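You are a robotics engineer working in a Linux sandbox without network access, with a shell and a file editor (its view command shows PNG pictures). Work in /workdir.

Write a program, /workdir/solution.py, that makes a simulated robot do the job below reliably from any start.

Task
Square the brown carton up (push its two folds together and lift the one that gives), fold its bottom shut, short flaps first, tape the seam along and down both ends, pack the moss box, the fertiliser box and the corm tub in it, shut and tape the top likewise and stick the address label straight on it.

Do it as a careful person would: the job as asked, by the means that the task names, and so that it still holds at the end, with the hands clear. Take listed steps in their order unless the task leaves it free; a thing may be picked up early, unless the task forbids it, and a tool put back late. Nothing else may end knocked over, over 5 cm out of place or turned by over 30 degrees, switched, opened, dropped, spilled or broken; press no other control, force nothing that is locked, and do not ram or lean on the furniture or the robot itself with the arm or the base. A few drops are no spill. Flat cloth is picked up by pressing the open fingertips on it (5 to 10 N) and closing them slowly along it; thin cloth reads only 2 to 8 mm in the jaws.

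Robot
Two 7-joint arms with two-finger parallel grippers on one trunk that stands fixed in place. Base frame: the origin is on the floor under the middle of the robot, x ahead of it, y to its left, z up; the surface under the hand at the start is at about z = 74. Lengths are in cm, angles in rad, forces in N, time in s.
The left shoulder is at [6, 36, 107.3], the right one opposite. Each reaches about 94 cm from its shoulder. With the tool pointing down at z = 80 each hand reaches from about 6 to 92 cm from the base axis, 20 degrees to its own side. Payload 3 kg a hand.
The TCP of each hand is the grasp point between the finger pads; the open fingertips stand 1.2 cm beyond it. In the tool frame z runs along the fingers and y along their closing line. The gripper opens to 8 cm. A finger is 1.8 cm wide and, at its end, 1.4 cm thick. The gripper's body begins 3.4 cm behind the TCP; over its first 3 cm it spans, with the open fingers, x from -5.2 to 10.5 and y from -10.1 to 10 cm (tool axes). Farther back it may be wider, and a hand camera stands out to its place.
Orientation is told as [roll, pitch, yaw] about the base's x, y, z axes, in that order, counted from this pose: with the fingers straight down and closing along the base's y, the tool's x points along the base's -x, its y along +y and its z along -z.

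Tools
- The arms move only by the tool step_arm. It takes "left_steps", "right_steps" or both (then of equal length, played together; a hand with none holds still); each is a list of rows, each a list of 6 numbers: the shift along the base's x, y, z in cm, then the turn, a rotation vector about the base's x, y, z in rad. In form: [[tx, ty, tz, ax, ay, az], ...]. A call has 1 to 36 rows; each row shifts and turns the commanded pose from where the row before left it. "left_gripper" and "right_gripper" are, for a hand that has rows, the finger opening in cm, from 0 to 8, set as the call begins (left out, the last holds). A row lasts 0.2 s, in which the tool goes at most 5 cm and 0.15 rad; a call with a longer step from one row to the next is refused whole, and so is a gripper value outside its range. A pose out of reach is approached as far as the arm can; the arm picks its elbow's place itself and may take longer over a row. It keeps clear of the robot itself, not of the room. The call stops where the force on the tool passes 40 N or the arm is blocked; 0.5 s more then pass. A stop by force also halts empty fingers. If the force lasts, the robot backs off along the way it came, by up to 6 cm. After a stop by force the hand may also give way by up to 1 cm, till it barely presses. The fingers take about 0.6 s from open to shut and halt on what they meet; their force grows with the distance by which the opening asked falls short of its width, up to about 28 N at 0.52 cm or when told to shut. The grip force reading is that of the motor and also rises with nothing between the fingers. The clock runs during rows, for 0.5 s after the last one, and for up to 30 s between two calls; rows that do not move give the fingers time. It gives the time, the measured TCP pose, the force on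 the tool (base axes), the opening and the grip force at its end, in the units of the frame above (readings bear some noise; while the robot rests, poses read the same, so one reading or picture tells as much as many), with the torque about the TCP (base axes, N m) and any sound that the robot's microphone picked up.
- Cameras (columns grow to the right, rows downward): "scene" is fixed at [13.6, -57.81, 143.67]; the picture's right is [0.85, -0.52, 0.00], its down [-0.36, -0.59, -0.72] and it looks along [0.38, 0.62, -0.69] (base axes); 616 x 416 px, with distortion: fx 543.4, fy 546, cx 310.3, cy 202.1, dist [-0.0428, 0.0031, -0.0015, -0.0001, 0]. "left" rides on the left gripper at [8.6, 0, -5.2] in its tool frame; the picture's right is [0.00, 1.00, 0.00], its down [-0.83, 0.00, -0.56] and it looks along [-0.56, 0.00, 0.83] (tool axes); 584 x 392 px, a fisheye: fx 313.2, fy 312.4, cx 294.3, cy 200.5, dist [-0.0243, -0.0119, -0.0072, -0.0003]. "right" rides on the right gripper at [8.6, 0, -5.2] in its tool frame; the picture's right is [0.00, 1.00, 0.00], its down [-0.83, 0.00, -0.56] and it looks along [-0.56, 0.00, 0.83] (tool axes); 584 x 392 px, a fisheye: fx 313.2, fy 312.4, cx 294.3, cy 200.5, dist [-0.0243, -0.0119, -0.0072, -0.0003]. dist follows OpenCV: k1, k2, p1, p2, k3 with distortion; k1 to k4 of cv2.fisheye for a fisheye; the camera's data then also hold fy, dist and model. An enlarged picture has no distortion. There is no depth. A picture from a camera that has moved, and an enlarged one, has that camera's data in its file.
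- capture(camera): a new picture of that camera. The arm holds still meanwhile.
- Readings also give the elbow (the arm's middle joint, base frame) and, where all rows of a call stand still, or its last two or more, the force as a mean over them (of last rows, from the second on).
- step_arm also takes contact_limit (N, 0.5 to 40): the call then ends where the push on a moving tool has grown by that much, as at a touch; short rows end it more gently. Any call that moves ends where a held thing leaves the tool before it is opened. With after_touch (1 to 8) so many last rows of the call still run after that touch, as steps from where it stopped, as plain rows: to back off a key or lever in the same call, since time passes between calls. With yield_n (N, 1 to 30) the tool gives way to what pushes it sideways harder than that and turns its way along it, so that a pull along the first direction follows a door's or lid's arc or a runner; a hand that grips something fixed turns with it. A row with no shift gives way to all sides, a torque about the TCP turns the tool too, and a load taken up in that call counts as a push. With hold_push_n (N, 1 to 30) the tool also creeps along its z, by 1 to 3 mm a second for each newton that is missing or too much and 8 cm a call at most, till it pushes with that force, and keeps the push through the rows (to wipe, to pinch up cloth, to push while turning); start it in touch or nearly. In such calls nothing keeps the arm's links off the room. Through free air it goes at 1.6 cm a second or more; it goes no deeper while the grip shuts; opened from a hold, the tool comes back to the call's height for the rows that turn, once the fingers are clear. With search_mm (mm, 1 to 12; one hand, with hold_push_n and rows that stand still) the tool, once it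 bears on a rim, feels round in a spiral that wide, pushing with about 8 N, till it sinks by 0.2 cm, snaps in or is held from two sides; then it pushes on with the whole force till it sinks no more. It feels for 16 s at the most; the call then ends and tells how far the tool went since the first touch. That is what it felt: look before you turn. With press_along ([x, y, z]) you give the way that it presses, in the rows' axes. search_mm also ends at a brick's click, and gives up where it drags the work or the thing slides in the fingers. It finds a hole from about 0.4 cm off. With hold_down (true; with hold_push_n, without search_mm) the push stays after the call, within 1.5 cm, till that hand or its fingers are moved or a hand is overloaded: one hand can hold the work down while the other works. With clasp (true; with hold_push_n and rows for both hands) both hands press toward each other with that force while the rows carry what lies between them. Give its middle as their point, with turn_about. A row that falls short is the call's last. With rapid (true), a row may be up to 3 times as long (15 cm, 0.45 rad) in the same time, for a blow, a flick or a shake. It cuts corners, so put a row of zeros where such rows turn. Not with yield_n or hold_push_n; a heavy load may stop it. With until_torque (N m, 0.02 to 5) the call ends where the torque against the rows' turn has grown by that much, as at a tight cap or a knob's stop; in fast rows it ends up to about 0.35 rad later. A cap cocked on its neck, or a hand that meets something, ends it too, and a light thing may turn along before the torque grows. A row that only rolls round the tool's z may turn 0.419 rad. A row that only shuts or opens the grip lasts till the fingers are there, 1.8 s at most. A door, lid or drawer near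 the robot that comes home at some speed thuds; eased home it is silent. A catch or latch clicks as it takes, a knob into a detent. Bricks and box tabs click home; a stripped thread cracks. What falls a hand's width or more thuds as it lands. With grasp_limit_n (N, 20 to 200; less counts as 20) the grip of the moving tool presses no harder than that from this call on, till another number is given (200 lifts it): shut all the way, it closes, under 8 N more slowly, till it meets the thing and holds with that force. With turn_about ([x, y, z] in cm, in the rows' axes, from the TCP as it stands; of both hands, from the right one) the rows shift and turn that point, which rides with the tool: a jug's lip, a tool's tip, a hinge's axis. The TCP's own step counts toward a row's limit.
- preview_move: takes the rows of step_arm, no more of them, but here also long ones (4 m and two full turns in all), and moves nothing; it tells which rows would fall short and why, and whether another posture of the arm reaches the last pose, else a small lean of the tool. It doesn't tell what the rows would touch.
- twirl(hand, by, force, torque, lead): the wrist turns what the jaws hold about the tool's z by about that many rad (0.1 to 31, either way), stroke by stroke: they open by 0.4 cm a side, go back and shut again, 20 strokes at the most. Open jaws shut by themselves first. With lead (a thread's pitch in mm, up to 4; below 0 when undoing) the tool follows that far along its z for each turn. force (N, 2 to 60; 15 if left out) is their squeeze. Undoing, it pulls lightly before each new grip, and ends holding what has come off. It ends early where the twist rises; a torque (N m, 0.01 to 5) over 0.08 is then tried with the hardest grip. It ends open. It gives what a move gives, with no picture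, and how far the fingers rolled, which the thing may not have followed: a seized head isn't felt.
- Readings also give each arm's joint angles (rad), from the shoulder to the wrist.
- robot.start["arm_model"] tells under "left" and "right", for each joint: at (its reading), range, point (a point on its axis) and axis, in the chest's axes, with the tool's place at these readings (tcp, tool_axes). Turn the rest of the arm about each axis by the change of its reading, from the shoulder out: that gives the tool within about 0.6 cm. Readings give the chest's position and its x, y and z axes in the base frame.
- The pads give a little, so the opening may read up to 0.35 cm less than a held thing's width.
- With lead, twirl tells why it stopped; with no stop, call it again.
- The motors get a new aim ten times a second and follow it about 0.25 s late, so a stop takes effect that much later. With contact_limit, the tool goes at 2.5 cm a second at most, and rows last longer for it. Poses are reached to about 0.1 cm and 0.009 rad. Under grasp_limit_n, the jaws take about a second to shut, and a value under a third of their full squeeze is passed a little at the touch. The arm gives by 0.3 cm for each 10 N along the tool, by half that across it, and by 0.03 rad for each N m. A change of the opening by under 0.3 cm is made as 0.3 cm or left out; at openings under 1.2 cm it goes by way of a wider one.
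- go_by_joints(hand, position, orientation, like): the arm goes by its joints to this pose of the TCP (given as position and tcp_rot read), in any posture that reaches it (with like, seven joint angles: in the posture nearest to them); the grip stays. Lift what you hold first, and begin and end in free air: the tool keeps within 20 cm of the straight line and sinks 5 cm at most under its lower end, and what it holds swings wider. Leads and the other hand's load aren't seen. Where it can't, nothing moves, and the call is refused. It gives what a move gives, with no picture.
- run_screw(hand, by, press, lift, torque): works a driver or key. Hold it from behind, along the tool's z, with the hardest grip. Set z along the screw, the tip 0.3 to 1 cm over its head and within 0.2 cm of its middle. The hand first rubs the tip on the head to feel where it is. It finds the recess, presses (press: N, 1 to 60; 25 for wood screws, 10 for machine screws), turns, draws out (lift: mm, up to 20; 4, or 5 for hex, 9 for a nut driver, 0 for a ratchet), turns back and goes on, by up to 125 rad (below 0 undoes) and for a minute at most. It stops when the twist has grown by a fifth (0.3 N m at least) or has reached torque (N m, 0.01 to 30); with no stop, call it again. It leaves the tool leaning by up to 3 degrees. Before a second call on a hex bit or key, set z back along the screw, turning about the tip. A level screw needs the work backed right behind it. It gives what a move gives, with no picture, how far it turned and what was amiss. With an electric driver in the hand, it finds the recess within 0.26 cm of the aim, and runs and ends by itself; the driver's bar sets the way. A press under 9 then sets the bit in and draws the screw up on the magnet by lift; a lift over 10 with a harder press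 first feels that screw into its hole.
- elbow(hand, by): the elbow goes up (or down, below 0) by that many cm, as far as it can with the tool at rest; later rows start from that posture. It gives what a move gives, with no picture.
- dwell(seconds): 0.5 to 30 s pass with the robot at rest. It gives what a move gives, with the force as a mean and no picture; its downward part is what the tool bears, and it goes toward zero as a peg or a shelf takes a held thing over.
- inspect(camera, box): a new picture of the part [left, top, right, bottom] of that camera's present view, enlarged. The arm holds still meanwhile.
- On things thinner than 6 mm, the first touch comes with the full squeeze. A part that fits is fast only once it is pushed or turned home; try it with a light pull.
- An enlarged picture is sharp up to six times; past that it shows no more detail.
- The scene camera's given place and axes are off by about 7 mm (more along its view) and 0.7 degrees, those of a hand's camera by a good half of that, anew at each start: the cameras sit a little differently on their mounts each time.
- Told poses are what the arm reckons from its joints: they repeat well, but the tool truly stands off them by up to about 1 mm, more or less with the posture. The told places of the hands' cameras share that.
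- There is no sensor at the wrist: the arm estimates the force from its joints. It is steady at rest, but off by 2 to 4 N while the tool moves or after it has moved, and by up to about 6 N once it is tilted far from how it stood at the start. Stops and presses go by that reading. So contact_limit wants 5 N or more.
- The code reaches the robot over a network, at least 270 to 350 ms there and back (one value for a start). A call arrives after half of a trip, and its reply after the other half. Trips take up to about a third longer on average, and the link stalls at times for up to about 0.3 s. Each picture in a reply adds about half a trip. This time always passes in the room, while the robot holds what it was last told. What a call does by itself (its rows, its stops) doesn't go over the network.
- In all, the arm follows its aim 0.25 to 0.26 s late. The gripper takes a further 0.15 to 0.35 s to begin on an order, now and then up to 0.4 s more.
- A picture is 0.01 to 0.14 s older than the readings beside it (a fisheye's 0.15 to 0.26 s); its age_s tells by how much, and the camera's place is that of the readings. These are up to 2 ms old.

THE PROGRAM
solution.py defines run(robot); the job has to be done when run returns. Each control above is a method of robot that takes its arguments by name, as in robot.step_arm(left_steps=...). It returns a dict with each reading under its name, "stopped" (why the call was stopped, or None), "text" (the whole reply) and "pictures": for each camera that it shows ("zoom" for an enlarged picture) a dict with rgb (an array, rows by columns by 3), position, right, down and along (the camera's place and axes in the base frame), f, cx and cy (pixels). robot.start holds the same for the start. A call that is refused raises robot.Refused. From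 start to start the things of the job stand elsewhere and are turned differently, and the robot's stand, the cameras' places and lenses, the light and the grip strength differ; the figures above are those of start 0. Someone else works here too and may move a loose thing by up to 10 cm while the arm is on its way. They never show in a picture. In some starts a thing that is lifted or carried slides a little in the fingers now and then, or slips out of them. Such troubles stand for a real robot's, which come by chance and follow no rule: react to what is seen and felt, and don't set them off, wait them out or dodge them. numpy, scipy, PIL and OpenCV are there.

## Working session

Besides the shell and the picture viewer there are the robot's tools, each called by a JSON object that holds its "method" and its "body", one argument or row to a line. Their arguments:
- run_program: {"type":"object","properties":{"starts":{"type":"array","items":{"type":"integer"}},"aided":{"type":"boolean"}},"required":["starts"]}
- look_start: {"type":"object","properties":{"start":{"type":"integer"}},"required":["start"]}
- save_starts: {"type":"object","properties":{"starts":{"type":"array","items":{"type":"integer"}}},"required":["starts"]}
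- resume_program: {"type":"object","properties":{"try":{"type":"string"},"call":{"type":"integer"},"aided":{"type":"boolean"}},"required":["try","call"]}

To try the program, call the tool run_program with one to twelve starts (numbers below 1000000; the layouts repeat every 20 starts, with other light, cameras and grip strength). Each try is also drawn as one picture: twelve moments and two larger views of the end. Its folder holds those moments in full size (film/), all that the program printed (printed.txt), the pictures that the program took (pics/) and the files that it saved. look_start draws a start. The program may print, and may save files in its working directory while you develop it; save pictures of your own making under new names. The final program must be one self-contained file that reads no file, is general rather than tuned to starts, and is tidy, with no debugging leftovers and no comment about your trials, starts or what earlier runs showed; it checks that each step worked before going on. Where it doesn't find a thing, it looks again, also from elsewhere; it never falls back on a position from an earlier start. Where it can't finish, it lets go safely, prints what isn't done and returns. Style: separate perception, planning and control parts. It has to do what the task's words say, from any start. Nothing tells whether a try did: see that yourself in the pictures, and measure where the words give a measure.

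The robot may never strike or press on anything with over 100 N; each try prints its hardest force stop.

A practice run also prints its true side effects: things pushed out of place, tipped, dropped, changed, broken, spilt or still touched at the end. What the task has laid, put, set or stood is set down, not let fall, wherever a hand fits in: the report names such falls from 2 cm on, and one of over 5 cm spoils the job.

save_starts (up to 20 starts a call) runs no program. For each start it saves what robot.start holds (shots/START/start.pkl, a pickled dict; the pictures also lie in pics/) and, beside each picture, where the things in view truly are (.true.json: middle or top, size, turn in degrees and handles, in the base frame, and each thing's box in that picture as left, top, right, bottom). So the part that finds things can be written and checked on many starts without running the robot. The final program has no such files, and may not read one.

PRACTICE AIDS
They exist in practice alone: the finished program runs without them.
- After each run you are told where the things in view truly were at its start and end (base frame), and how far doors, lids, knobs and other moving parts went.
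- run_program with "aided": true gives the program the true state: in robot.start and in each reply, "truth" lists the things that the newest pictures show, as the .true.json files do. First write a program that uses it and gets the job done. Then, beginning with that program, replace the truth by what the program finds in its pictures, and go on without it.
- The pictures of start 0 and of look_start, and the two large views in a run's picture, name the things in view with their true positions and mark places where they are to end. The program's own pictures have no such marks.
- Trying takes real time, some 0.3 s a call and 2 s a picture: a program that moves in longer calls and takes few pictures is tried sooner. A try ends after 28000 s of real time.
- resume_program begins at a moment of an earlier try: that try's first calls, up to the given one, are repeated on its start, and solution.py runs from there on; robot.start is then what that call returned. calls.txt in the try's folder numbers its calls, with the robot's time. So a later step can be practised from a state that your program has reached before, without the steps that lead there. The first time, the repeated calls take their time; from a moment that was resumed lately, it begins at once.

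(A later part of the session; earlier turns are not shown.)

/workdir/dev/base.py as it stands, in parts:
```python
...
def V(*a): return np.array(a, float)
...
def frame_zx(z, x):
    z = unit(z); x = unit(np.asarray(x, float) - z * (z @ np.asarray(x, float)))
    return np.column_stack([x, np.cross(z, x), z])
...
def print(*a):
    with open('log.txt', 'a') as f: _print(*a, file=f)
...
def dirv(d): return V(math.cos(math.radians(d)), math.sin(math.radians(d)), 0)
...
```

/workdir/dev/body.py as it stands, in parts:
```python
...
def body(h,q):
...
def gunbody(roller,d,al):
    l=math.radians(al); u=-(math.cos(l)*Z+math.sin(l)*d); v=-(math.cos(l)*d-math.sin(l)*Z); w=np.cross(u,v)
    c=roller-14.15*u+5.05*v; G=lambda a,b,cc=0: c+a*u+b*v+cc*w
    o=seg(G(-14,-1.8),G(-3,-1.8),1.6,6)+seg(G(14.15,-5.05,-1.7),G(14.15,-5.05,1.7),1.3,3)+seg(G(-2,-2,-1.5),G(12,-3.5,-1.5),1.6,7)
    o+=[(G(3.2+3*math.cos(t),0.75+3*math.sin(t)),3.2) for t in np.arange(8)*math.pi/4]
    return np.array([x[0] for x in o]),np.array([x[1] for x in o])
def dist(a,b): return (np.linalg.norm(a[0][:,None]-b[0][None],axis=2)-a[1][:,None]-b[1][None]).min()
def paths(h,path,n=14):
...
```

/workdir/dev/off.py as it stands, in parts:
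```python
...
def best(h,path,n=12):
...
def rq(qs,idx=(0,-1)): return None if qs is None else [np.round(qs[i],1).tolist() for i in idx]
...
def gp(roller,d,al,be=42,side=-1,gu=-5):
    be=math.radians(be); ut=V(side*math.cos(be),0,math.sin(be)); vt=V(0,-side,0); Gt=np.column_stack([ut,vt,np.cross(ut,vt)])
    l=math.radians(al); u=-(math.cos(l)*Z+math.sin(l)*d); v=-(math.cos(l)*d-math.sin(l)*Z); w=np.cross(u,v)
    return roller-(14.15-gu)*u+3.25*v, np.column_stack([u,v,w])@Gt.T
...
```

```bash
cd /workdir; cat > /tmp/t.py <<'E'
exec(open('/workdir/dev/body.py').read())
def under(i,p,tau):
    t=math.radians(tau); R=frame_zx(math.sin(t)*i-math.cos(t)*Z, -(math.cos(t)*i+math.sin(t)*Z))
    return p-R@V(0.85,0,1.2),R
st=[(-11.6,-3,30),(-11.6,0,25),(-10,1.2,20),(-7,1.2,10)]
st2=[(-7,1.2,10),(-2,1.2,10),(4,1.2,15),(10,1.2,30),(11.6,0,50),(11.6,-2,65),(11.6,-4.5,65)]
from multiprocessing import Pool
def f(a):
    psi,M,zt=a; be,gu=21,-4.7; d=dirv(psi); w=np.cross(Z,d); top=V(*M,zt); out=[]
    r=paths('right',[gp(top+s*d+z*Z,d,al,be=be,side=-1,gu=gu) for s,z,al in st+st2],n=1)
    if not r: return a,[]
    RB=[body('right',q) for q in r[0][1]]; GB=[gunbody(top+s*d+z*Z,d,al) for s,z,al in st+st2]
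    for az in (25,-25):
      for tau in (35,45,55):
        P=[under(dirv(psi+90+az),top+5.5*d+6*Z,tau),under(dirv(psi+90+az),top+5.5*d,tau),under(dirv(psi+90+az/2),top+5*d-2.5*w,tau),under(dirv(psi+90),top+4*d-5*w,tau)]; best=None
        for room,qs in paths('left',P,n=24):
            if room<0.15: continue
            L=body('left',qs[1]); g=min(dist(L,x) for x in RB[:4]); gg=min(dist(L,x) for x in GB[:4])
            L=body('left',qs[3]); g2=min(dist(L,x) for x in RB[4:]); gg2=min(dist(L,x) for x in GB[4:])
            sc=min(g-4,gg+1,g2-4,gg2+3)+3*min(room,.5)
            if best is None or sc>best[0]: best=(sc,g,gg,g2,gg2,room,qs)
        out.append('   az%d tau%d '%(az,tau)+('arm %.1f gun %.1f | %.1f %.1f room %.2f q %s'%(*best[1:6],rq(best[6],(1,3))) if best else '-'))
    return a,out
jobs=[(psi,M,zt) for psi in (-90,-100) for M,zt in (((50,-19),89.9),((42,-24),89.9),((48,-4),83.8))]
with Pool(2) as p:
    for a,o in p.map(f,jobs): print(a); print('\n'.join(o))
E
time python3 /tmp/t.py
```

```text
(-90, (50, -19), 89.9)
   az25 tau35 arm 2.9 gun 3.2 | 7.1 -5.2 room 0.44 q [[-1.3, -1.3, 1.9, 1.3, 0.6, 1.0, 1.2], [-1.1, -1.1, 2.0, 1.8, 0.7, 0.6, 0.8]]
   az25 tau45 arm 5.2 gun 5.8 | 7.9 -3.8 room 0.55 q [[1.8, 1.2, -1.1, 1.4, 0.2, 1.0, 1.5], [2.0, 1.0, -1.1, 1.9, 0.1, 0.4, 1.2]]
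   az25 tau55 arm 6.9 gun 7.1 | 9.6 -4.2 room 0.41 q [[1.9, 1.3, -1.2, 1.4, 0.2, 1.0, 1.5], [2.1, 1.2, -1.2, 1.9, 0.2, 0.4, 1.3]]
   az-25 tau35 arm 2.9 gun -0.5 | 5.5 -4.7 room 0.50 q [[-1.2, -1.1, 2.0, 1.7, 1.2, 0.5, -0.0], [-1.1, -1.2, 1.9, 1.8, 0.9, 0.7, 0.7]]
   az-25 tau45 arm 3.8 gun -2.9 | 9.0 -3.9 room 0.52 q [[-1.4, -0.9, 2.3, 1.8, 0.4, 0.0, 0.5], [-1.1, -1.1, 2.0, 1.8, 0.5, 0.5, 1.0]]
   az-25 tau55 arm 5.0 gun -0.3 | 10.5 -4.3 room 0.35 q [[-1.2, -1.3, 2.1, 1.7, 1.5, 0.1, -0.2], [-0.9, -1.4, 1.9, 1.9, 0.6, 0.4, 1.0]]
(-90, (42, -24), 89.9)
   az25 tau35 arm 3.5 gun 3.0 | 2.7 -5.2 room 0.44 q [[-1.2, -1.3, 1.9, 1.3, 0.6, 1.2, 1.4], [-1.0, -1.1, 2.0, 1.7, 0.6, 0.7, 1.0]]
   az25 tau45 arm 5.2 gun 6.0 | 5.0 -5.8 room 0.37 q [[-1.2, -1.4, 1.9, 1.2, 0.5, 1.2, 1.5], [-0.9, -1.2, 1.9, 1.7, 0.5, 0.6, 1.1]]
   az25 tau55 arm 6.9 gun 7.1 | 4.5 -6.3 room 0.34 q [[-1.2, -1.4, 1.9, 1.2, 0.3, 1.2, 1.6], [-0.9, -1.3, 1.9, 1.8, 0.3, 0.6, 1.3]]
   az-25 tau35 arm 1.6 gun -0.6 | 1.5 -5.4 room 0.48 q [[2.1, 1.2, -1.2, 1.7, 1.1, 0.6, 0.2], [2.2, 1.2, -1.2, 1.7, 0.7, 0.8, 0.9]]
   az-25 tau45 arm 3.8 gun -0.6 | 2.9 -5.8 room 0.41 q [[-1.0, -1.3, 2.0, 1.7, 1.2, 0.4, 0.2], [-0.9, -1.3, 1.9, 1.7, 0.7, 0.7, 1.0]]
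   az-25 tau55 arm 5.0 gun -0.7 | 4.5 -6.1 room 0.34 q [[-1.0, -1.3, 2.0, 1.8, 1.2, 0.2, 0.3], [-0.9, -1.4, 1.9, 1.8, 0.5, 0.6, 1.2]]
(-90, (48, -4), 83.8)
   az25 tau35 arm 1.4 gun 3.2 | 8.6 -0.0 room 0.67 q [[-1.1, -1.1, 2.0, 2.0, 0.5, 0.6, 1.2], [-1.1, -0.8, 2.1, 2.3, 0.6, 0.1, 0.7]]
   az25 tau45 arm 2.6 gun 4.5 | 9.2 -1.4 room 0.53 q [[2.0, 1.1, -1.1, 2.0, 0.2, 0.5, 1.5], [2.1, 0.9, -1.1, 2.4, 0.2, 0.0, 1.2]]
   az25 tau55 arm 3.7 gun 6.9 | 10.9 -1.6 room 0.46 q [[2.1, 1.3, -1.2, 2.0, 0.3, 0.5, 1.5], [2.3, 1.1, -1.1, 2.4, 0.3, -0.0, 1.3]]
   az-25 tau35 arm 2.9 gun -0.5 | 8.6 -3.8 room 0.62 q [[-1.2, -0.9, 2.2, 2.1, 1.7, 0.2, -0.7], [-0.9, -1.1, 2.0, 2.2, 1.2, 0.4, 0.3]]
   az-25 tau45 arm 3.8 gun -0.6 | 9.8 -1.6 room 0.40 q [[-1.0, -1.3, 2.0, 2.1, 2.1, 0.4, -0.8], [-0.8, -1.2, 2.0, 2.3, 1.2, 0.2, 0.4]]
   az-25 tau55 -
(-100, (50, -19), 89.9)
   az25 tau35 arm 1.6 gun 2.0 | 5.8 -3.5 room 0.56 q [[1.6, 0.8, -0.7, 1.5, -0.2, 0.8, 1.5], [1.7, 0.6, -0.7, 1.9, -0.3, 0.4, 1.2]]
   az25 tau45 arm 3.3 gun 5.1 | 8.8 -2.5 room 0.57 q [[1.8, 1.0, -1.0, 1.6, 0.0, 0.7, 1.5], [2.0, 0.9, -1.0, 2.0, -0.1, 0.2, 1.2]]
   az25 tau55 arm 4.6 gun 7.1 | 11.3 -2.2 room 0.46 q [[-1.2, -1.3, 2.0, 1.6, 0.2, 0.7, 1.4], [-1.0, -1.1, 2.0, 2.0, 0.2, 0.1, 1.1]]
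   az-25 tau35 arm 2.9 gun -0.5 | 8.6 -3.6 room 0.73 q [[1.5, 0.7, -0.6, 1.8, 0.5, 0.2, 0.1], [2.0, 0.9, -1.0, 1.9, 0.4, 0.4, 0.7]]
   az-25 tau45 arm 3.8 gun -0.6 | 9.8 -2.9 room 0.49 q [[1.6, 0.8, -0.6, 1.9, 0.7, -0.1, -0.0], [2.1, 1.1, -1.1, 1.9, 0.7, 0.3, 0.6]]
   az-25 tau55 arm 5.0 gun -0.3 | 11.3 -2.5 room 0.38 q [[-1.1, -1.3, 2.0, 1.7, 2.0, 0.2, -0.8], [-0.9, -1.4, 1.9, 1.9, 0.9, 0.3, 0.6]]
(-100, (42, -24), 89.9)
   az25 tau35 arm 2.4 gun 2.3 | 5.6 -4.7 room 0.58 q [[1.8, 1.0, -0.8, 1.4, 0.1, 0.9, 1.5], [1.9, 0.7, -0.8, 1.9, -0.1, 0.5, 1.2]]
   az25 tau45 arm 4.6 gun 5.5 | 7.4 -3.7 room 0.55 q [[1.9, 1.1, -1.0, 1.4, 0.1, 0.9, 1.5], [2.1, 0.9, -1.0, 1.9, 0.0, 0.4, 1.3]]
   az25 tau55 arm 6.9 gun 7.1 | 6.8 -3.6 room 0.45 q [[2.0, 1.3, -1.2, 1.4, 0.2, 0.9, 1.5], [2.3, 1.1, -1.2, 1.9, 0.1, 0.3, 1.3]]
   az-25 tau35 arm 2.5 gun -2.0 | 7.0 -4.3 room 0.77 q [[1.7, 0.7, -0.6, 1.8, 0.2, 0.2, 0.5], [2.0, 0.9, -1.0, 1.9, 0.2, 0.5, 1.0]]
   az-25 tau45 arm 3.8 gun -0.6 | 7.4 -4.1 room 0.47 q [[-1.1, -1.0, 2.2, 1.8, 1.1, 0.1, -0.1], [-0.8, -1.3, 1.9, 1.9, 0.8, 0.5, 0.8]]
   az-25 tau55 arm 5.0 gun -1.6 | 6.8 -4.4 room 0.37 q [[-1.2, -1.0, 2.3, 1.9, 0.4, -0.2, 0.6], [-0.8, -1.3, 1.9, 1.9, 0.6, 0.4, 1.0]]
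(-100, (48, -4), 83.8)
   az25 tau35 arm 3.3 gun 2.6 | 8.6 0.5 room 0.52 q [[-1.2, -0.9, 2.1, 2.1, 0.4, 0.4, 1.1], [-1.2, -0.7, 2.2, 2.4, 0.3, -0.1, 0.7]]
   az25 tau45 arm 4.3 gun 4.2 | 9.8 0.9 room 0.38 q [[-1.0, -1.1, 2.0, 2.1, 0.5, 0.4, 1.1], [-1.1, -0.8, 2.2, 2.4, 0.4, -0.2, 0.8]]
   az25 tau55 arm 4.4 gun 5.1 | 11.3 1.2 room 0.29 q [[2.2, 1.3, -1.2, 2.1, 0.6, 0.4, 1.2], [2.2, 1.0, -1.0, 2.4, 0.5, -0.3, 0.9]]
   az-25 tau35 arm 2.9 gun -0.5 | 8.6 -3.3 room 0.62 q [[-1.1, -1.1, 2.0, 2.1, 1.9, 0.5, -0.9], [-0.9, -1.1, 2.0, 2.3, 1.5, 0.3, -0.1]]
   az-25 tau45 arm 3.8 gun -0.6 | 9.8 0.9 room 0.34 q [[2.0, 0.9, -1.0, 2.1, 2.4, 0.3, -1.5], [1.9, 0.9, -0.8, 2.0, 2.1, -0.2, -0.9]]
   az-25 tau55 arm 3.9 gun -0.3 | 11.3 -0.5 room 0.24 q [[2.2, 1.4, -1.2, 2.2, 2.6, 0.5, -1.2], [2.2, 1.2, -1.0, 2.1, 2.2, -0.1, -0.7]]
real	0m3.147s
user	0m5.953s
sys	0m0.056s
```

```bash
cd /workdir && cat dev/base.py
```

```text
import math
import numpy as np
import cv2
from scipy.spatial.transform import Rotation as Rot

R_DOWN = np.diag([-1.0, 1.0, -1.0])
def V(*a): return np.array(a, float)
def unit(v):
    v = np.asarray(v, float); return v / np.linalg.norm(v)
def rot(axis, a): return Rot.from_rotvec(unit(axis) * a).as_matrix()
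def rx(d): return rot([1,0,0], math.radians(d))
def ry(d): return rot([0,1,0], math.radians(d))
def rz(d): return rot([0,0,1], math.radians(d))
def rpy2R(r): return Rot.from_euler('xyz', r).as_matrix() @ R_DOWN
def R2rpy(R): return Rot.from_matrix(R @ R_DOWN.T).as_euler('xyz')
def rvec(R): return Rot.from_matrix(R).as_rotvec()
def frame_zx(z, x):
    z = unit(z); x = unit(np.asarray(x, float) - z * (z @ np.asarray(x, float)))
    return np.column_stack([x, np.cross(z, x), z])
def frame_zy(z, y):
    z = unit(z); y = unit(np.asarray(y, float) - z * (z @ np.asarray(y, float)))
    return np.column_stack([np.cross(y, z), y, z])
CAM_P = V(8.6, 0, -5.2)
CAM_R = np.column_stack([V(0,1,0), V(-0.8272,0,-0.562), V(-0.562,0,0.8272)])
def look_pose(eye, target, down):
    z = unit(np.asarray(target, float) - eye)
    C = frame_zy(z, down)
    R = C @ CAM_R.T
    u,_,vt = np.linalg.svd(R); R = u@vt
    return np.asarray(eye, float) - R @ CAM_P, R

class Abort(Exception): pass
class Bot:
    def __init__(s, robot):
        s.r = robot; s.last = robot.start; s.n = 0
        s.cmd = {h: s.pose(h) for h in ('left', 'right')}
    def pose(s, h):
        return V(*s.last[h + '_position']), rpy2R(s.last[h + '_tcp_rot'])
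    def force(s, h): return V(*s.last[h + '_ft_force'])
    def show(s, tag=''):
        L = s.last
        print(tag, 't=%.1f' % L['t'], 'STOP' if L.get('stopped') else '')
        for h in ('left', 'right'):
            print('   ', h[0], L[h + '_position'], L[h + '_tcp_rot'], 'F', L[h + '_ft_force'], 'op', L[h + '_opening'], L[h + '_grip_force'], 'q', np.round(L[h + '_joint angles'], 2).tolist())
    def move(s, left=None, right=None, v=4.0, w=0.13, lg=None, rg=None, **kw):
        paths = {}
        for h, p in (('left', left), ('right', right)):
            if p is not None:
                paths[h] = [s.cmd[h]] + (list(p) if isinstance(p, list) else [p])
        m = max(len(p) for p in paths.values())
        rows = {h: [] for h in paths}
        for i in range(m - 1):
            d = {}
            for h, p in paths.items():
                a, b = p[min(i, len(p) - 1)], p[min(i + 1, len(p) - 1)]
                d[h] = (np.asarray(b[0], float) - a[0], rvec(b[1] @ a[1].T))
            n = max(1, *[math.ceil(max(np.linalg.norm(t) / v, np.linalg.norm(r) / w) - 1e-6) for t, r in d.values()])
            for h, (t, r) in d.items():
                rows[h] += [[float(x) for x in np.r_[t, r] / n]] * n
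        N = len(next(iter(rows.values())))
        for k in range(0, N, 36):
            a = {h + '_steps': rows[h][k:k + 36] for h in rows}
            if lg is not None: a['left_gripper'] = lg
            if rg is not None: a['right_gripper'] = rg
            s.last = s.r.step_arm(**a, **kw)
            if s.last['stopped']:
                for h in paths: s.cmd[h] = s.pose(h)
                if 'contact_limit' not in kw:
                    print('stopped:', s.last['stopped'][:120]); s.show(); tru(s,'stop',cams=('scene','left','right'),name='stop'); raise Abort()
                return False
        for h, p in paths.items():
            s.cmd[h] = (np.asarray(p[-1][0], float), p[-1][1])
            q, Q = s.pose(h); dp = np.linalg.norm(q-s.cmd[h][0]); dr = np.linalg.norm(rvec(Q@s.cmd[h][1].T))
            if dp > 1.2+np.linalg.norm(s.force(h))/15 or dr > 0.08:
                print('SHORT', h, round(dp,2), round(dr,3), s.last['text'][:300]); s.show(); raise Abort()
        return True
    def joints(s, h, p, R, like=None):
        kw = {} if like is None else {'like': [float(x) for x in like]}
        s.last = s.r.go_by_joints(hand=h, position=[float(x) for x in p], orientation=[float(x) for x in R2rpy(R)], **kw)
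        s.cmd[h] = s.pose(h)
    def snap(s, cam, name=None, box=None):
        rep = s.r.capture(camera=cam) if box is None else s.r.inspect(camera=cam, box=[int(b) for b in box])
        pic = rep['pictures'][cam if box is None else 'zoom']
        if name:
            import pickle
            cv2.imwrite(name + '.png', pic['rgb'][:, :, ::-1])
            pickle.dump({'pic': pic, 'last': {k: v for k, v in s.last.items() if k != 'pictures'}, 'truth': rep.get('truth')}, open(name + '.pkl', 'wb'))
        return pic

def tru(b, tag='', cams=('scene',), name=None):
    T = {}
    for c in cams:
        rep = b.r.capture(camera=c)
        for x in rep.get('truth') or []: T[x['name']] = x
        if name: cv2.imwrite('%s_%s.png' % (name, c), rep['pictures'][c]['rgb'][:, :, ::-1])
    s = ''
    for n, x in sorted(T.items()):
        if n == 'brown carton': s += 'C%s y%s t%s ' % (x['centre'], x['yaw'], x['tilt'])
        elif 'now' in x: s += ''.join(w[0] for w in n.split()[2:]).upper() + '=%g ' % x['now']
        elif not any(k in n for k in ('moss', 'fert', 'corm', 'label', 'gun', 'leaflet', 'post', 'inside', 'pot')): s += '[%s %s]' % (n, x)
    L = b.last
    print('##', tag, s, 'FL', L['left_ft_force'], 'FR', L['right_ft_force'])
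    return T
def truth0(robot):
    return {x['name']: x for x in robot.start['truth']}

_print = print
def print(*a):
    with open('log.txt', 'a') as f: _print(*a, file=f)
X, Y, Z = np.eye(3)
def dirv(d): return V(math.cos(math.radians(d)), math.sin(math.radians(d)), 0)
def guntruth(b, tag, cam='right', name=None):
    rep = b.r.capture(camera=cam)
    if name: cv2.imwrite(name + '.png', rep['pictures'][cam]['rgb'][:, :, ::-1])
    g = [x for x in rep.get('truth') or [] if 'tape' in x['name']]
    p, R = b.pose('right'); L = b.last
    print('##', tag, [(x['name'][:12], np.round((V(*x['centre']) - p) @ R, 1).tolist(), x['yaw'], x['tilt']) for x in g], 'F', L['right_ft_force'], 'M', L['right_moment'], 'op', L['right_opening'], L['right_grip_force'], [l for l in L['text'].split('\n') if 'sound' in l or 'hear' in l])
```

```bash
cd /workdir && cat dev/p1.py && cat dev/g.py && cat dev/r2.py
```

```text
def lean(axis, d): return rot(axis, math.radians(d))
def cpose(b, tag='', name=None, cams=('left','right')):
    T = tru(b, tag, cams=cams, name=name); g = lambda n: T.get('brown carton '+n)
    e = t = None
    for n,s in (('front top flap',1),('front bottom flap',-1),('back top flap',-1),('back bottom flap',1)):
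        if g(n): e = s*unit(g(n)['axis']); break
    for n in ('left wall','right wall','back wall'):
        if g(n): t = -unit(g(n)['axis'])
    n = np.cross(e,t)
    if g('left wall') and g('right wall'): m = (V(*g('left wall')['centre'])+V(*g('right wall')['centre']))/2
    elif 'brown carton' in T and g('back wall'): m = (V(*T['brown carton']['centre'])+V(*g('back wall')['centre']))/2
    elif g('back wall'): m = V(*g('back wall')['centre'])-6.675*n
    else: m = V(*T['brown carton']['centre'])+6.675*n
    print('   m', np.round(m,2), 'e', np.round(e,2), 't', np.round(t,2))
    return m, e, t
def drag(b, c, e, c2, e2):
    def P(c,e,z): 
        R = frame_zx(-Z,-e); return (c-6*e+(z+1.05)*Z,R),(c+16*e+(z+1.45)*Z,R)
    def go(ps,**k): return b.move(left=[p[0] for p in ps], right=[p[1] for p in ps], **k)
    go([P(c,e,14)],lg=5,rg=5); go([P(c,e,2)],v=2); go([P(c,e,1.2)],v=0.3)
    go([P(c,e,0.6)],v=0.15); print('drag', b.force('left'), b.force('right'))
    go([P(c2,e2,0.6)],v=1,w=0.05); print('drag', b.force('left'), b.force('right'))
    go([P(c2,e2,6)],v=2)
def square(b, c, e, top=133):
    a = np.cross(Z,e)
    R0 = frame_zx(-Z, -e)
    RLf = lambda t: lean(a,-t)@R0
    RR = lean(a, 4)@R0
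    le = lambda R: R@V(-0.85,0,1.2)
    re = RR@V(0.85,0,1.2)
    O = c - 10*e
    def L(s, t=4, z=0.25): return (O+s*e+z*Z-le(RLf(t)), RLf(t))
    def Rr(s, z): return (O+s*e+z*Z-re, RR)
    b.move(left=L(-1,z=6), right=Rr(34,6), lg=3, rg=3)
    b.move(left=L(-1,z=2), right=Rr(34,2), v=2)
    b.move(left=[L(-1),L(-0.1)], right=[Rr(34,.9),Rr(33.3,.9)], v=0.3)
    b.move(right=Rr(30,.9), v=0.15, contact_limit=6)
    w = (b.cmd['right'][0]+re-O)@e; print('touch at', w)
    def rep(tag):
        r = b.pose('right')[0]+re-O
        tru(b,tag+' %.2f %.2f'%(r@e,r[2]), cams=('right',))
    def both(t, pre, tl=4, zl=0.25, dz=0.1):
        t = math.radians(t)
        return L(-0.1+13*(1-math.cos(t))+pre/2, tl, zl), Rr(w-pre/2, 0.35+dz+13*math.sin(t))
    def go(ps, **k): b.move(left=[p[0] for p in ps], right=[p[1] for p in ps], **k)
    go([both(2,1.4)], v=0.2)
    go([both(8,1.4)], v=0.3); rep('a8')
    go([both(12,1.4),both(20,1.1),both(30,.8,4,.35),both(40,.7,10,.7),both(50,.5,17,.9)], v=0.7); rep('a50')
    go([both(60,.3,23,1.05),both(70,.2,27,1.15),both(79,.1,27,1.15)], v=0.7, w=0.06); rep('a79')
    s0 = 13*(1-math.cos(math.radians(79)))
    def arc(t, dn=0):
        t = math.radians(t); return Rr(w-13+s0+13*math.cos(t), 0.45+13*math.sin(t)-dn)
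    b.move(right=arc(79,.6), v=0.2); rep('dn')
    p,R = b.cmd['left']
    b.move(left=[(p-1*e+1*Z,R),(p-5*e+20*Z,R),(p-14*e+25*Z,R0)], v=2)
    b.move(right=[arc(t,.55) for t in (90,100)]+[arc(110,.3),arc(120,0),arc(128,-.1)], v=1); rep('a128')
    b.move(right=[arc(138,-.15)], v=0.15, contact_limit=8); rep('top')
    b.move(right=[arc(t,-.15) for t in (130,120,110,100,90)], v=1); rep('b90')
    p = b.cmd['right'][0]
    b.move(right=[(p+1*e+1*Z,RR),(p+3*e+14*Z,RR)], v=1.5)
LIKE = {'left':[0.3,0.4,0.3,2.2,1.6,0.7,0.7], 'right':[0.3,0.5,-0.6,2.3,1.3,1.4,0.4]}
def side(i, p, tau, sw=0, edge=0.85, ax=None):
    t=math.radians(tau); R=frame_zx(math.sin(t)*i-math.cos(t)*Z, math.cos(t)*i+math.sin(t)*Z)
    if sw: R = lean(ax,sw)@R
    return p-R@V(edge,0,1.2),R
def go2(b, ps, **k): return b.move(left=[p[0] for p in ps], right=[p[1] for p in ps], **k)
def to_sides(b, m, e):
    for h,i in (('left',e),('right',-e)):
        p = m-20*i; p[2]=108
        b.joints(h,*side(i,p,55),like=LIKE[h])
def turn(b, m, e, half0, half1, off, sgn, m2, e2, sw0=45):
    """half0/half1: (half depth, half height) before; off: clasp point (forward, up) from m; sgn +1 tips away from robot"""
    f = np.cross(Z,e)
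    def P(mm, ee, ang, w, sw):
        ff = np.cross(Z,ee); Q = lean(-ee, sgn*ang)
        p = mm + Q@(off[0]*ff+off[1]*Z)
        return side(ee,p-w*ee,63,sgn*sw,ax=-ee), side(-ee,p+w*ee,63,sgn*sw,ax=-ee)
    hi = m+0; hi[2] = 100
    go2(b,[P(hi,e,0,13,-sw0),P(m,e,0,13,-sw0)],lg=3,rg=3, v=3)
    go2(b,[P(m,e,0,11,-sw0)],v=1); go2(b,[P(m,e,0,9.85,-sw0)],v=0.2)
    cpose(b,'clasp')
    path=[]
    for ang in range(0,91,10):
        k=ang/90; r=math.radians(ang); mm=m+(m2-m)*k; ee=unit(e+(e2-e)*k)
        mm[2]=74+half0[1]*math.cos(r)+half0[0]*math.sin(r)+0.8
        path.append(P(mm,ee,ang,9.85,ang-sw0))
    go2(b,path,v=1.5,w=0.1); cpose(b,'turned',name='turned')
    mm[2]=74+half0[0]+0.05
    go2(b,[P(mm,e2,90,9.85,90-sw0)],v=0.2); cpose(b,'down')
    go2(b,[P(mm,e2,90,10.8,90-sw0)],v=0.3); go2(b,[P(mm,e2,90,13,90-sw0)],v=1)
    hi = mm+0; hi[2]=100
    go2(b,[P(hi,e2,90,14,45-0*sw0),P(hi,e2,90,14,0)])
def flap_pose(h, i, half, ang, r, tau, shift=0):
    a=math.radians(ang); t=math.radians(tau)
    p = h-half*i + r*(math.sin(a)*i+math.cos(a)*Z) + 0.35*(-math.cos(a)*i+math.sin(a)*Z) + shift*np.cross(Z,i)
    return side(i,p,tau,edge=-0.85 if ang>90-tau else 0.85)
def short_flaps(b, m, e, a0=-25):
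    h = m+4.2*Z
    P = lambda *a: [flap_pose(h,i,10,*a) for i in (e,-e)]
    go2(b,[P(a0,4.5,60)],lg=4,rg=4, v=2)
    go2(b,[P(0,4,60),P(20,3.6,56),P(40,3,52),P(60,2.7,50),P(90,2.4,48),P(120,2.3,46)],v=0.5)
    go2(b,[P(150,2.3,44)],v=0.15); b.last=b.r.dwell(seconds=8)
    go2(b,[P(100,2.3,44),[(p-5*R[:,2]+2*Z,R) for p,R in P(100,2.3,44)]],v=0.5)
    go2(b,[[side(i,h-18*i+18*Z,50) for i in (e,-e)]])
def spin(P): return P[0], P[1]@np.diag([-1.,-1,1])
def long_flaps(b, m, e, a0=-25):
    h = m+4.55*Z; f=np.cross(Z,e)
    P = lambda a,r: [flap_pose(h,f,6.5,a,r,55,shift=1.5), spin(flap_pose(h,-f,6.5,a,r,20,shift=1.5))]
    l,r = P(a0,5)
    b.joints('right',r[0]+V(2,-8,14),r[1],like=[0.2,0.3,0,1.8,0,1.5,-3.0])
    b.joints('left',l[0]+V(-3,4,12),l[1],like=[1.0,0.1,0.3,2.4,-1.4,1.0,-0.8]); b.show()
    go2(b,[[(l[0]+5*Z,l[1]),(r[0]+5*Z,r[1])],P(a0,5)],v=2,lg=7,rg=7)
    go2(b,[P(0,5),P(15,4.7)],v=0.5)
    for a,r in ((25,4.5),(35,4.2),(50,3.8),(80,3),(95,3)):
        go2(b,[P(a,r)],v=0.3); tru(b,'l%d'%a,cams=('left',))
    b.last=b.r.dwell(seconds=6); tru(b,'l92',cams=('left','right','scene'),name='l92')
    go2(b,[P(60,3.4),P(20,5),P(-10,12)],v=1)
def stand(b, m, e, m2, e2):
    def P(k, back=0, lift=0):
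        ang=90*k; r=math.radians(ang); ee=unit(e+(e2-e)*k); f=np.cross(Z,ee); Q=lean(-ee,ang)
        mm=m+(m2-m)*k; mm[2]=74+6.85*math.cos(r)+11.05*math.sin(r)+lift
        R=Q@lean(-ee,-60)@frame_zy(-Z,ee)
        return mm+Q@(-10.17*ee-9.7*f+2*Z)-back*R[:,2], R
    p,R=P(0,5); b.joints('left',p+V(0,4,14),R,like=[1.1,0.3,0.3,2.3,-1.6,1.1,-0.5]); b.move(left=(p,R),lg=3,v=3)
    b.move(left=P(0,3),v=2); b.move(left=P(0),v=1)
    b.move(left=P(0),lg=0); b.last=b.r.dwell(seconds=1)
    b.move(left=[P(k/9,lift=min(3,k)) for k in range(1,10)],v=1.5,w=0.08); cpose(b,'k',cams=('left',))
    b.move(left=P(1,lift=0.6),v=1); b.move(left=P(1,lift=0.05),v=0.2)
    b.move(left=[P(1)]*4,lg=3); b.move(left=P(1,10),v=2)
GU=-5.0
def take_gun(b):
    b.joints('right',V(50,-42,104),R_DOWN,like=[0,0,0,2.2,0,1,0])
    G = tru(b,'gun',cams=('right',))['green tape gun']
    g = V(*G['centre']); u = dirv(G['yaw']); v = np.cross(Z,u)
    P = g + GU*u - 1.8*v; R = frame_zx(-Z, -u)
    b.move(right=(P+8*Z,R), rg=6)
    b.move(right=(P+1*Z,R), v=2); b.move(right=(P,R), v=0.4)
    b.move(right=(P,R), rg=0); b.last=b.r.dwell(seconds=1)
    b.move(right=(P+18*Z,R), v=1); b.move(right=(P+32*Z,R), v=2); b.last=b.r.dwell(seconds=1); guntruth(b,'lift', name='g2')
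    guntruth(b,'lift','scene')
def inhand(b, name=None):
    rep = b.r.capture(camera='right')
    if name: cv2.imwrite(name + '.png', rep['pictures']['right']['rgb'][:, :, ::-1])
    G = [x for x in rep['truth'] if 'tape gun' in x['name']][0]
    p,R = b.pose('right'); c=(V(*G['centre'])-p)@R
    be=math.atan2(c[2],-c[0]); u=V(-math.cos(be),0,math.sin(be)); v=V(0,1,0)
    b.G=np.column_stack([u,v,np.cross(u,v)]); b.roller=c+14.15*u-5.05*v
    print('   beta %.1f len %.2f vy %.2f'%(math.degrees(be),math.hypot(c[0],c[2]),c[1]), [ (x['name'],x) for x in rep['truth'] if 'tape' in x['name'] and 'gun' not in x['name']])
def gpose(b, roller, d, al):
    l=math.radians(al); u=-(math.cos(l)*Z+math.sin(l)*d); v=-(math.cos(l)*d-math.sin(l)*Z)
    R=np.column_stack([u,v,np.cross(u,v)])@b.G.T
    return roller-R@b.roller, R
def say(b,tag):
    L=b.last; print('  ',tag,'FR',L['right_ft_force'],'M',L['right_moment'],'op',L['right_opening'],'FL',L['left_ft_force'],[l for l in L['text'].split('\n') if 'sound' in l.lower() or 'hear' in l.lower()])
def run(robot):
    try: main(Bot(robot), robot)
    except Abort: pass
def main(b, robot):
    m=V(51.65,-18.95,85.1); e=dirv(-84); top=m+4.8*Z
    P=lambda s,z,al=31: gpose(b,top-s*e+z*Z,-e,al)
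    L=lambda z,s=-8.5: side(e,top+s*e+z*Z,50,edge=-0.85)
    b.move(left=[L(1,-6),L(1),L(-0.4)],v=0.4)
    inhand(b)
    b.move(right=[P(-15,2),P(-13,-3)],v=2); say(b,'air')
    def defl():
        p,R=b.pose('right'); c=b.cmd['right']; d=p+R@b.roller-(c[0]+c[1]@b.roller); print('      arm defl %.2f %.2f'%(d@e,d[2]))
    defl()
    for pen in (0,0.4,0.7,1.0,1.3):
        b.move(right=[P(-11.58+pen,-3.2),P(-11.58+pen,-2.6)],v=0.3); say(b,'pen%g'%pen); defl(); inhand(b)
        if 'heard: rip' in b.last['text']: break
        b.move(right=[P(-11.58+pen,-3.2)],v=0.4); say(b,'   back')
        if 'heard: rip' in b.last['text']: break
    b.snap('scene','z1',[340,150,540,350])
    for z in (-2,-1,0):
        b.move(right=[P(-11.58+pen,z)],v=0.3); say(b,'up'); defl()
    b.move(right=[P(-13,2,15),P(-13,5,0)],v=0.6); say(b,'off')
    b.snap('scene','z2',[340,150,540,350])
```

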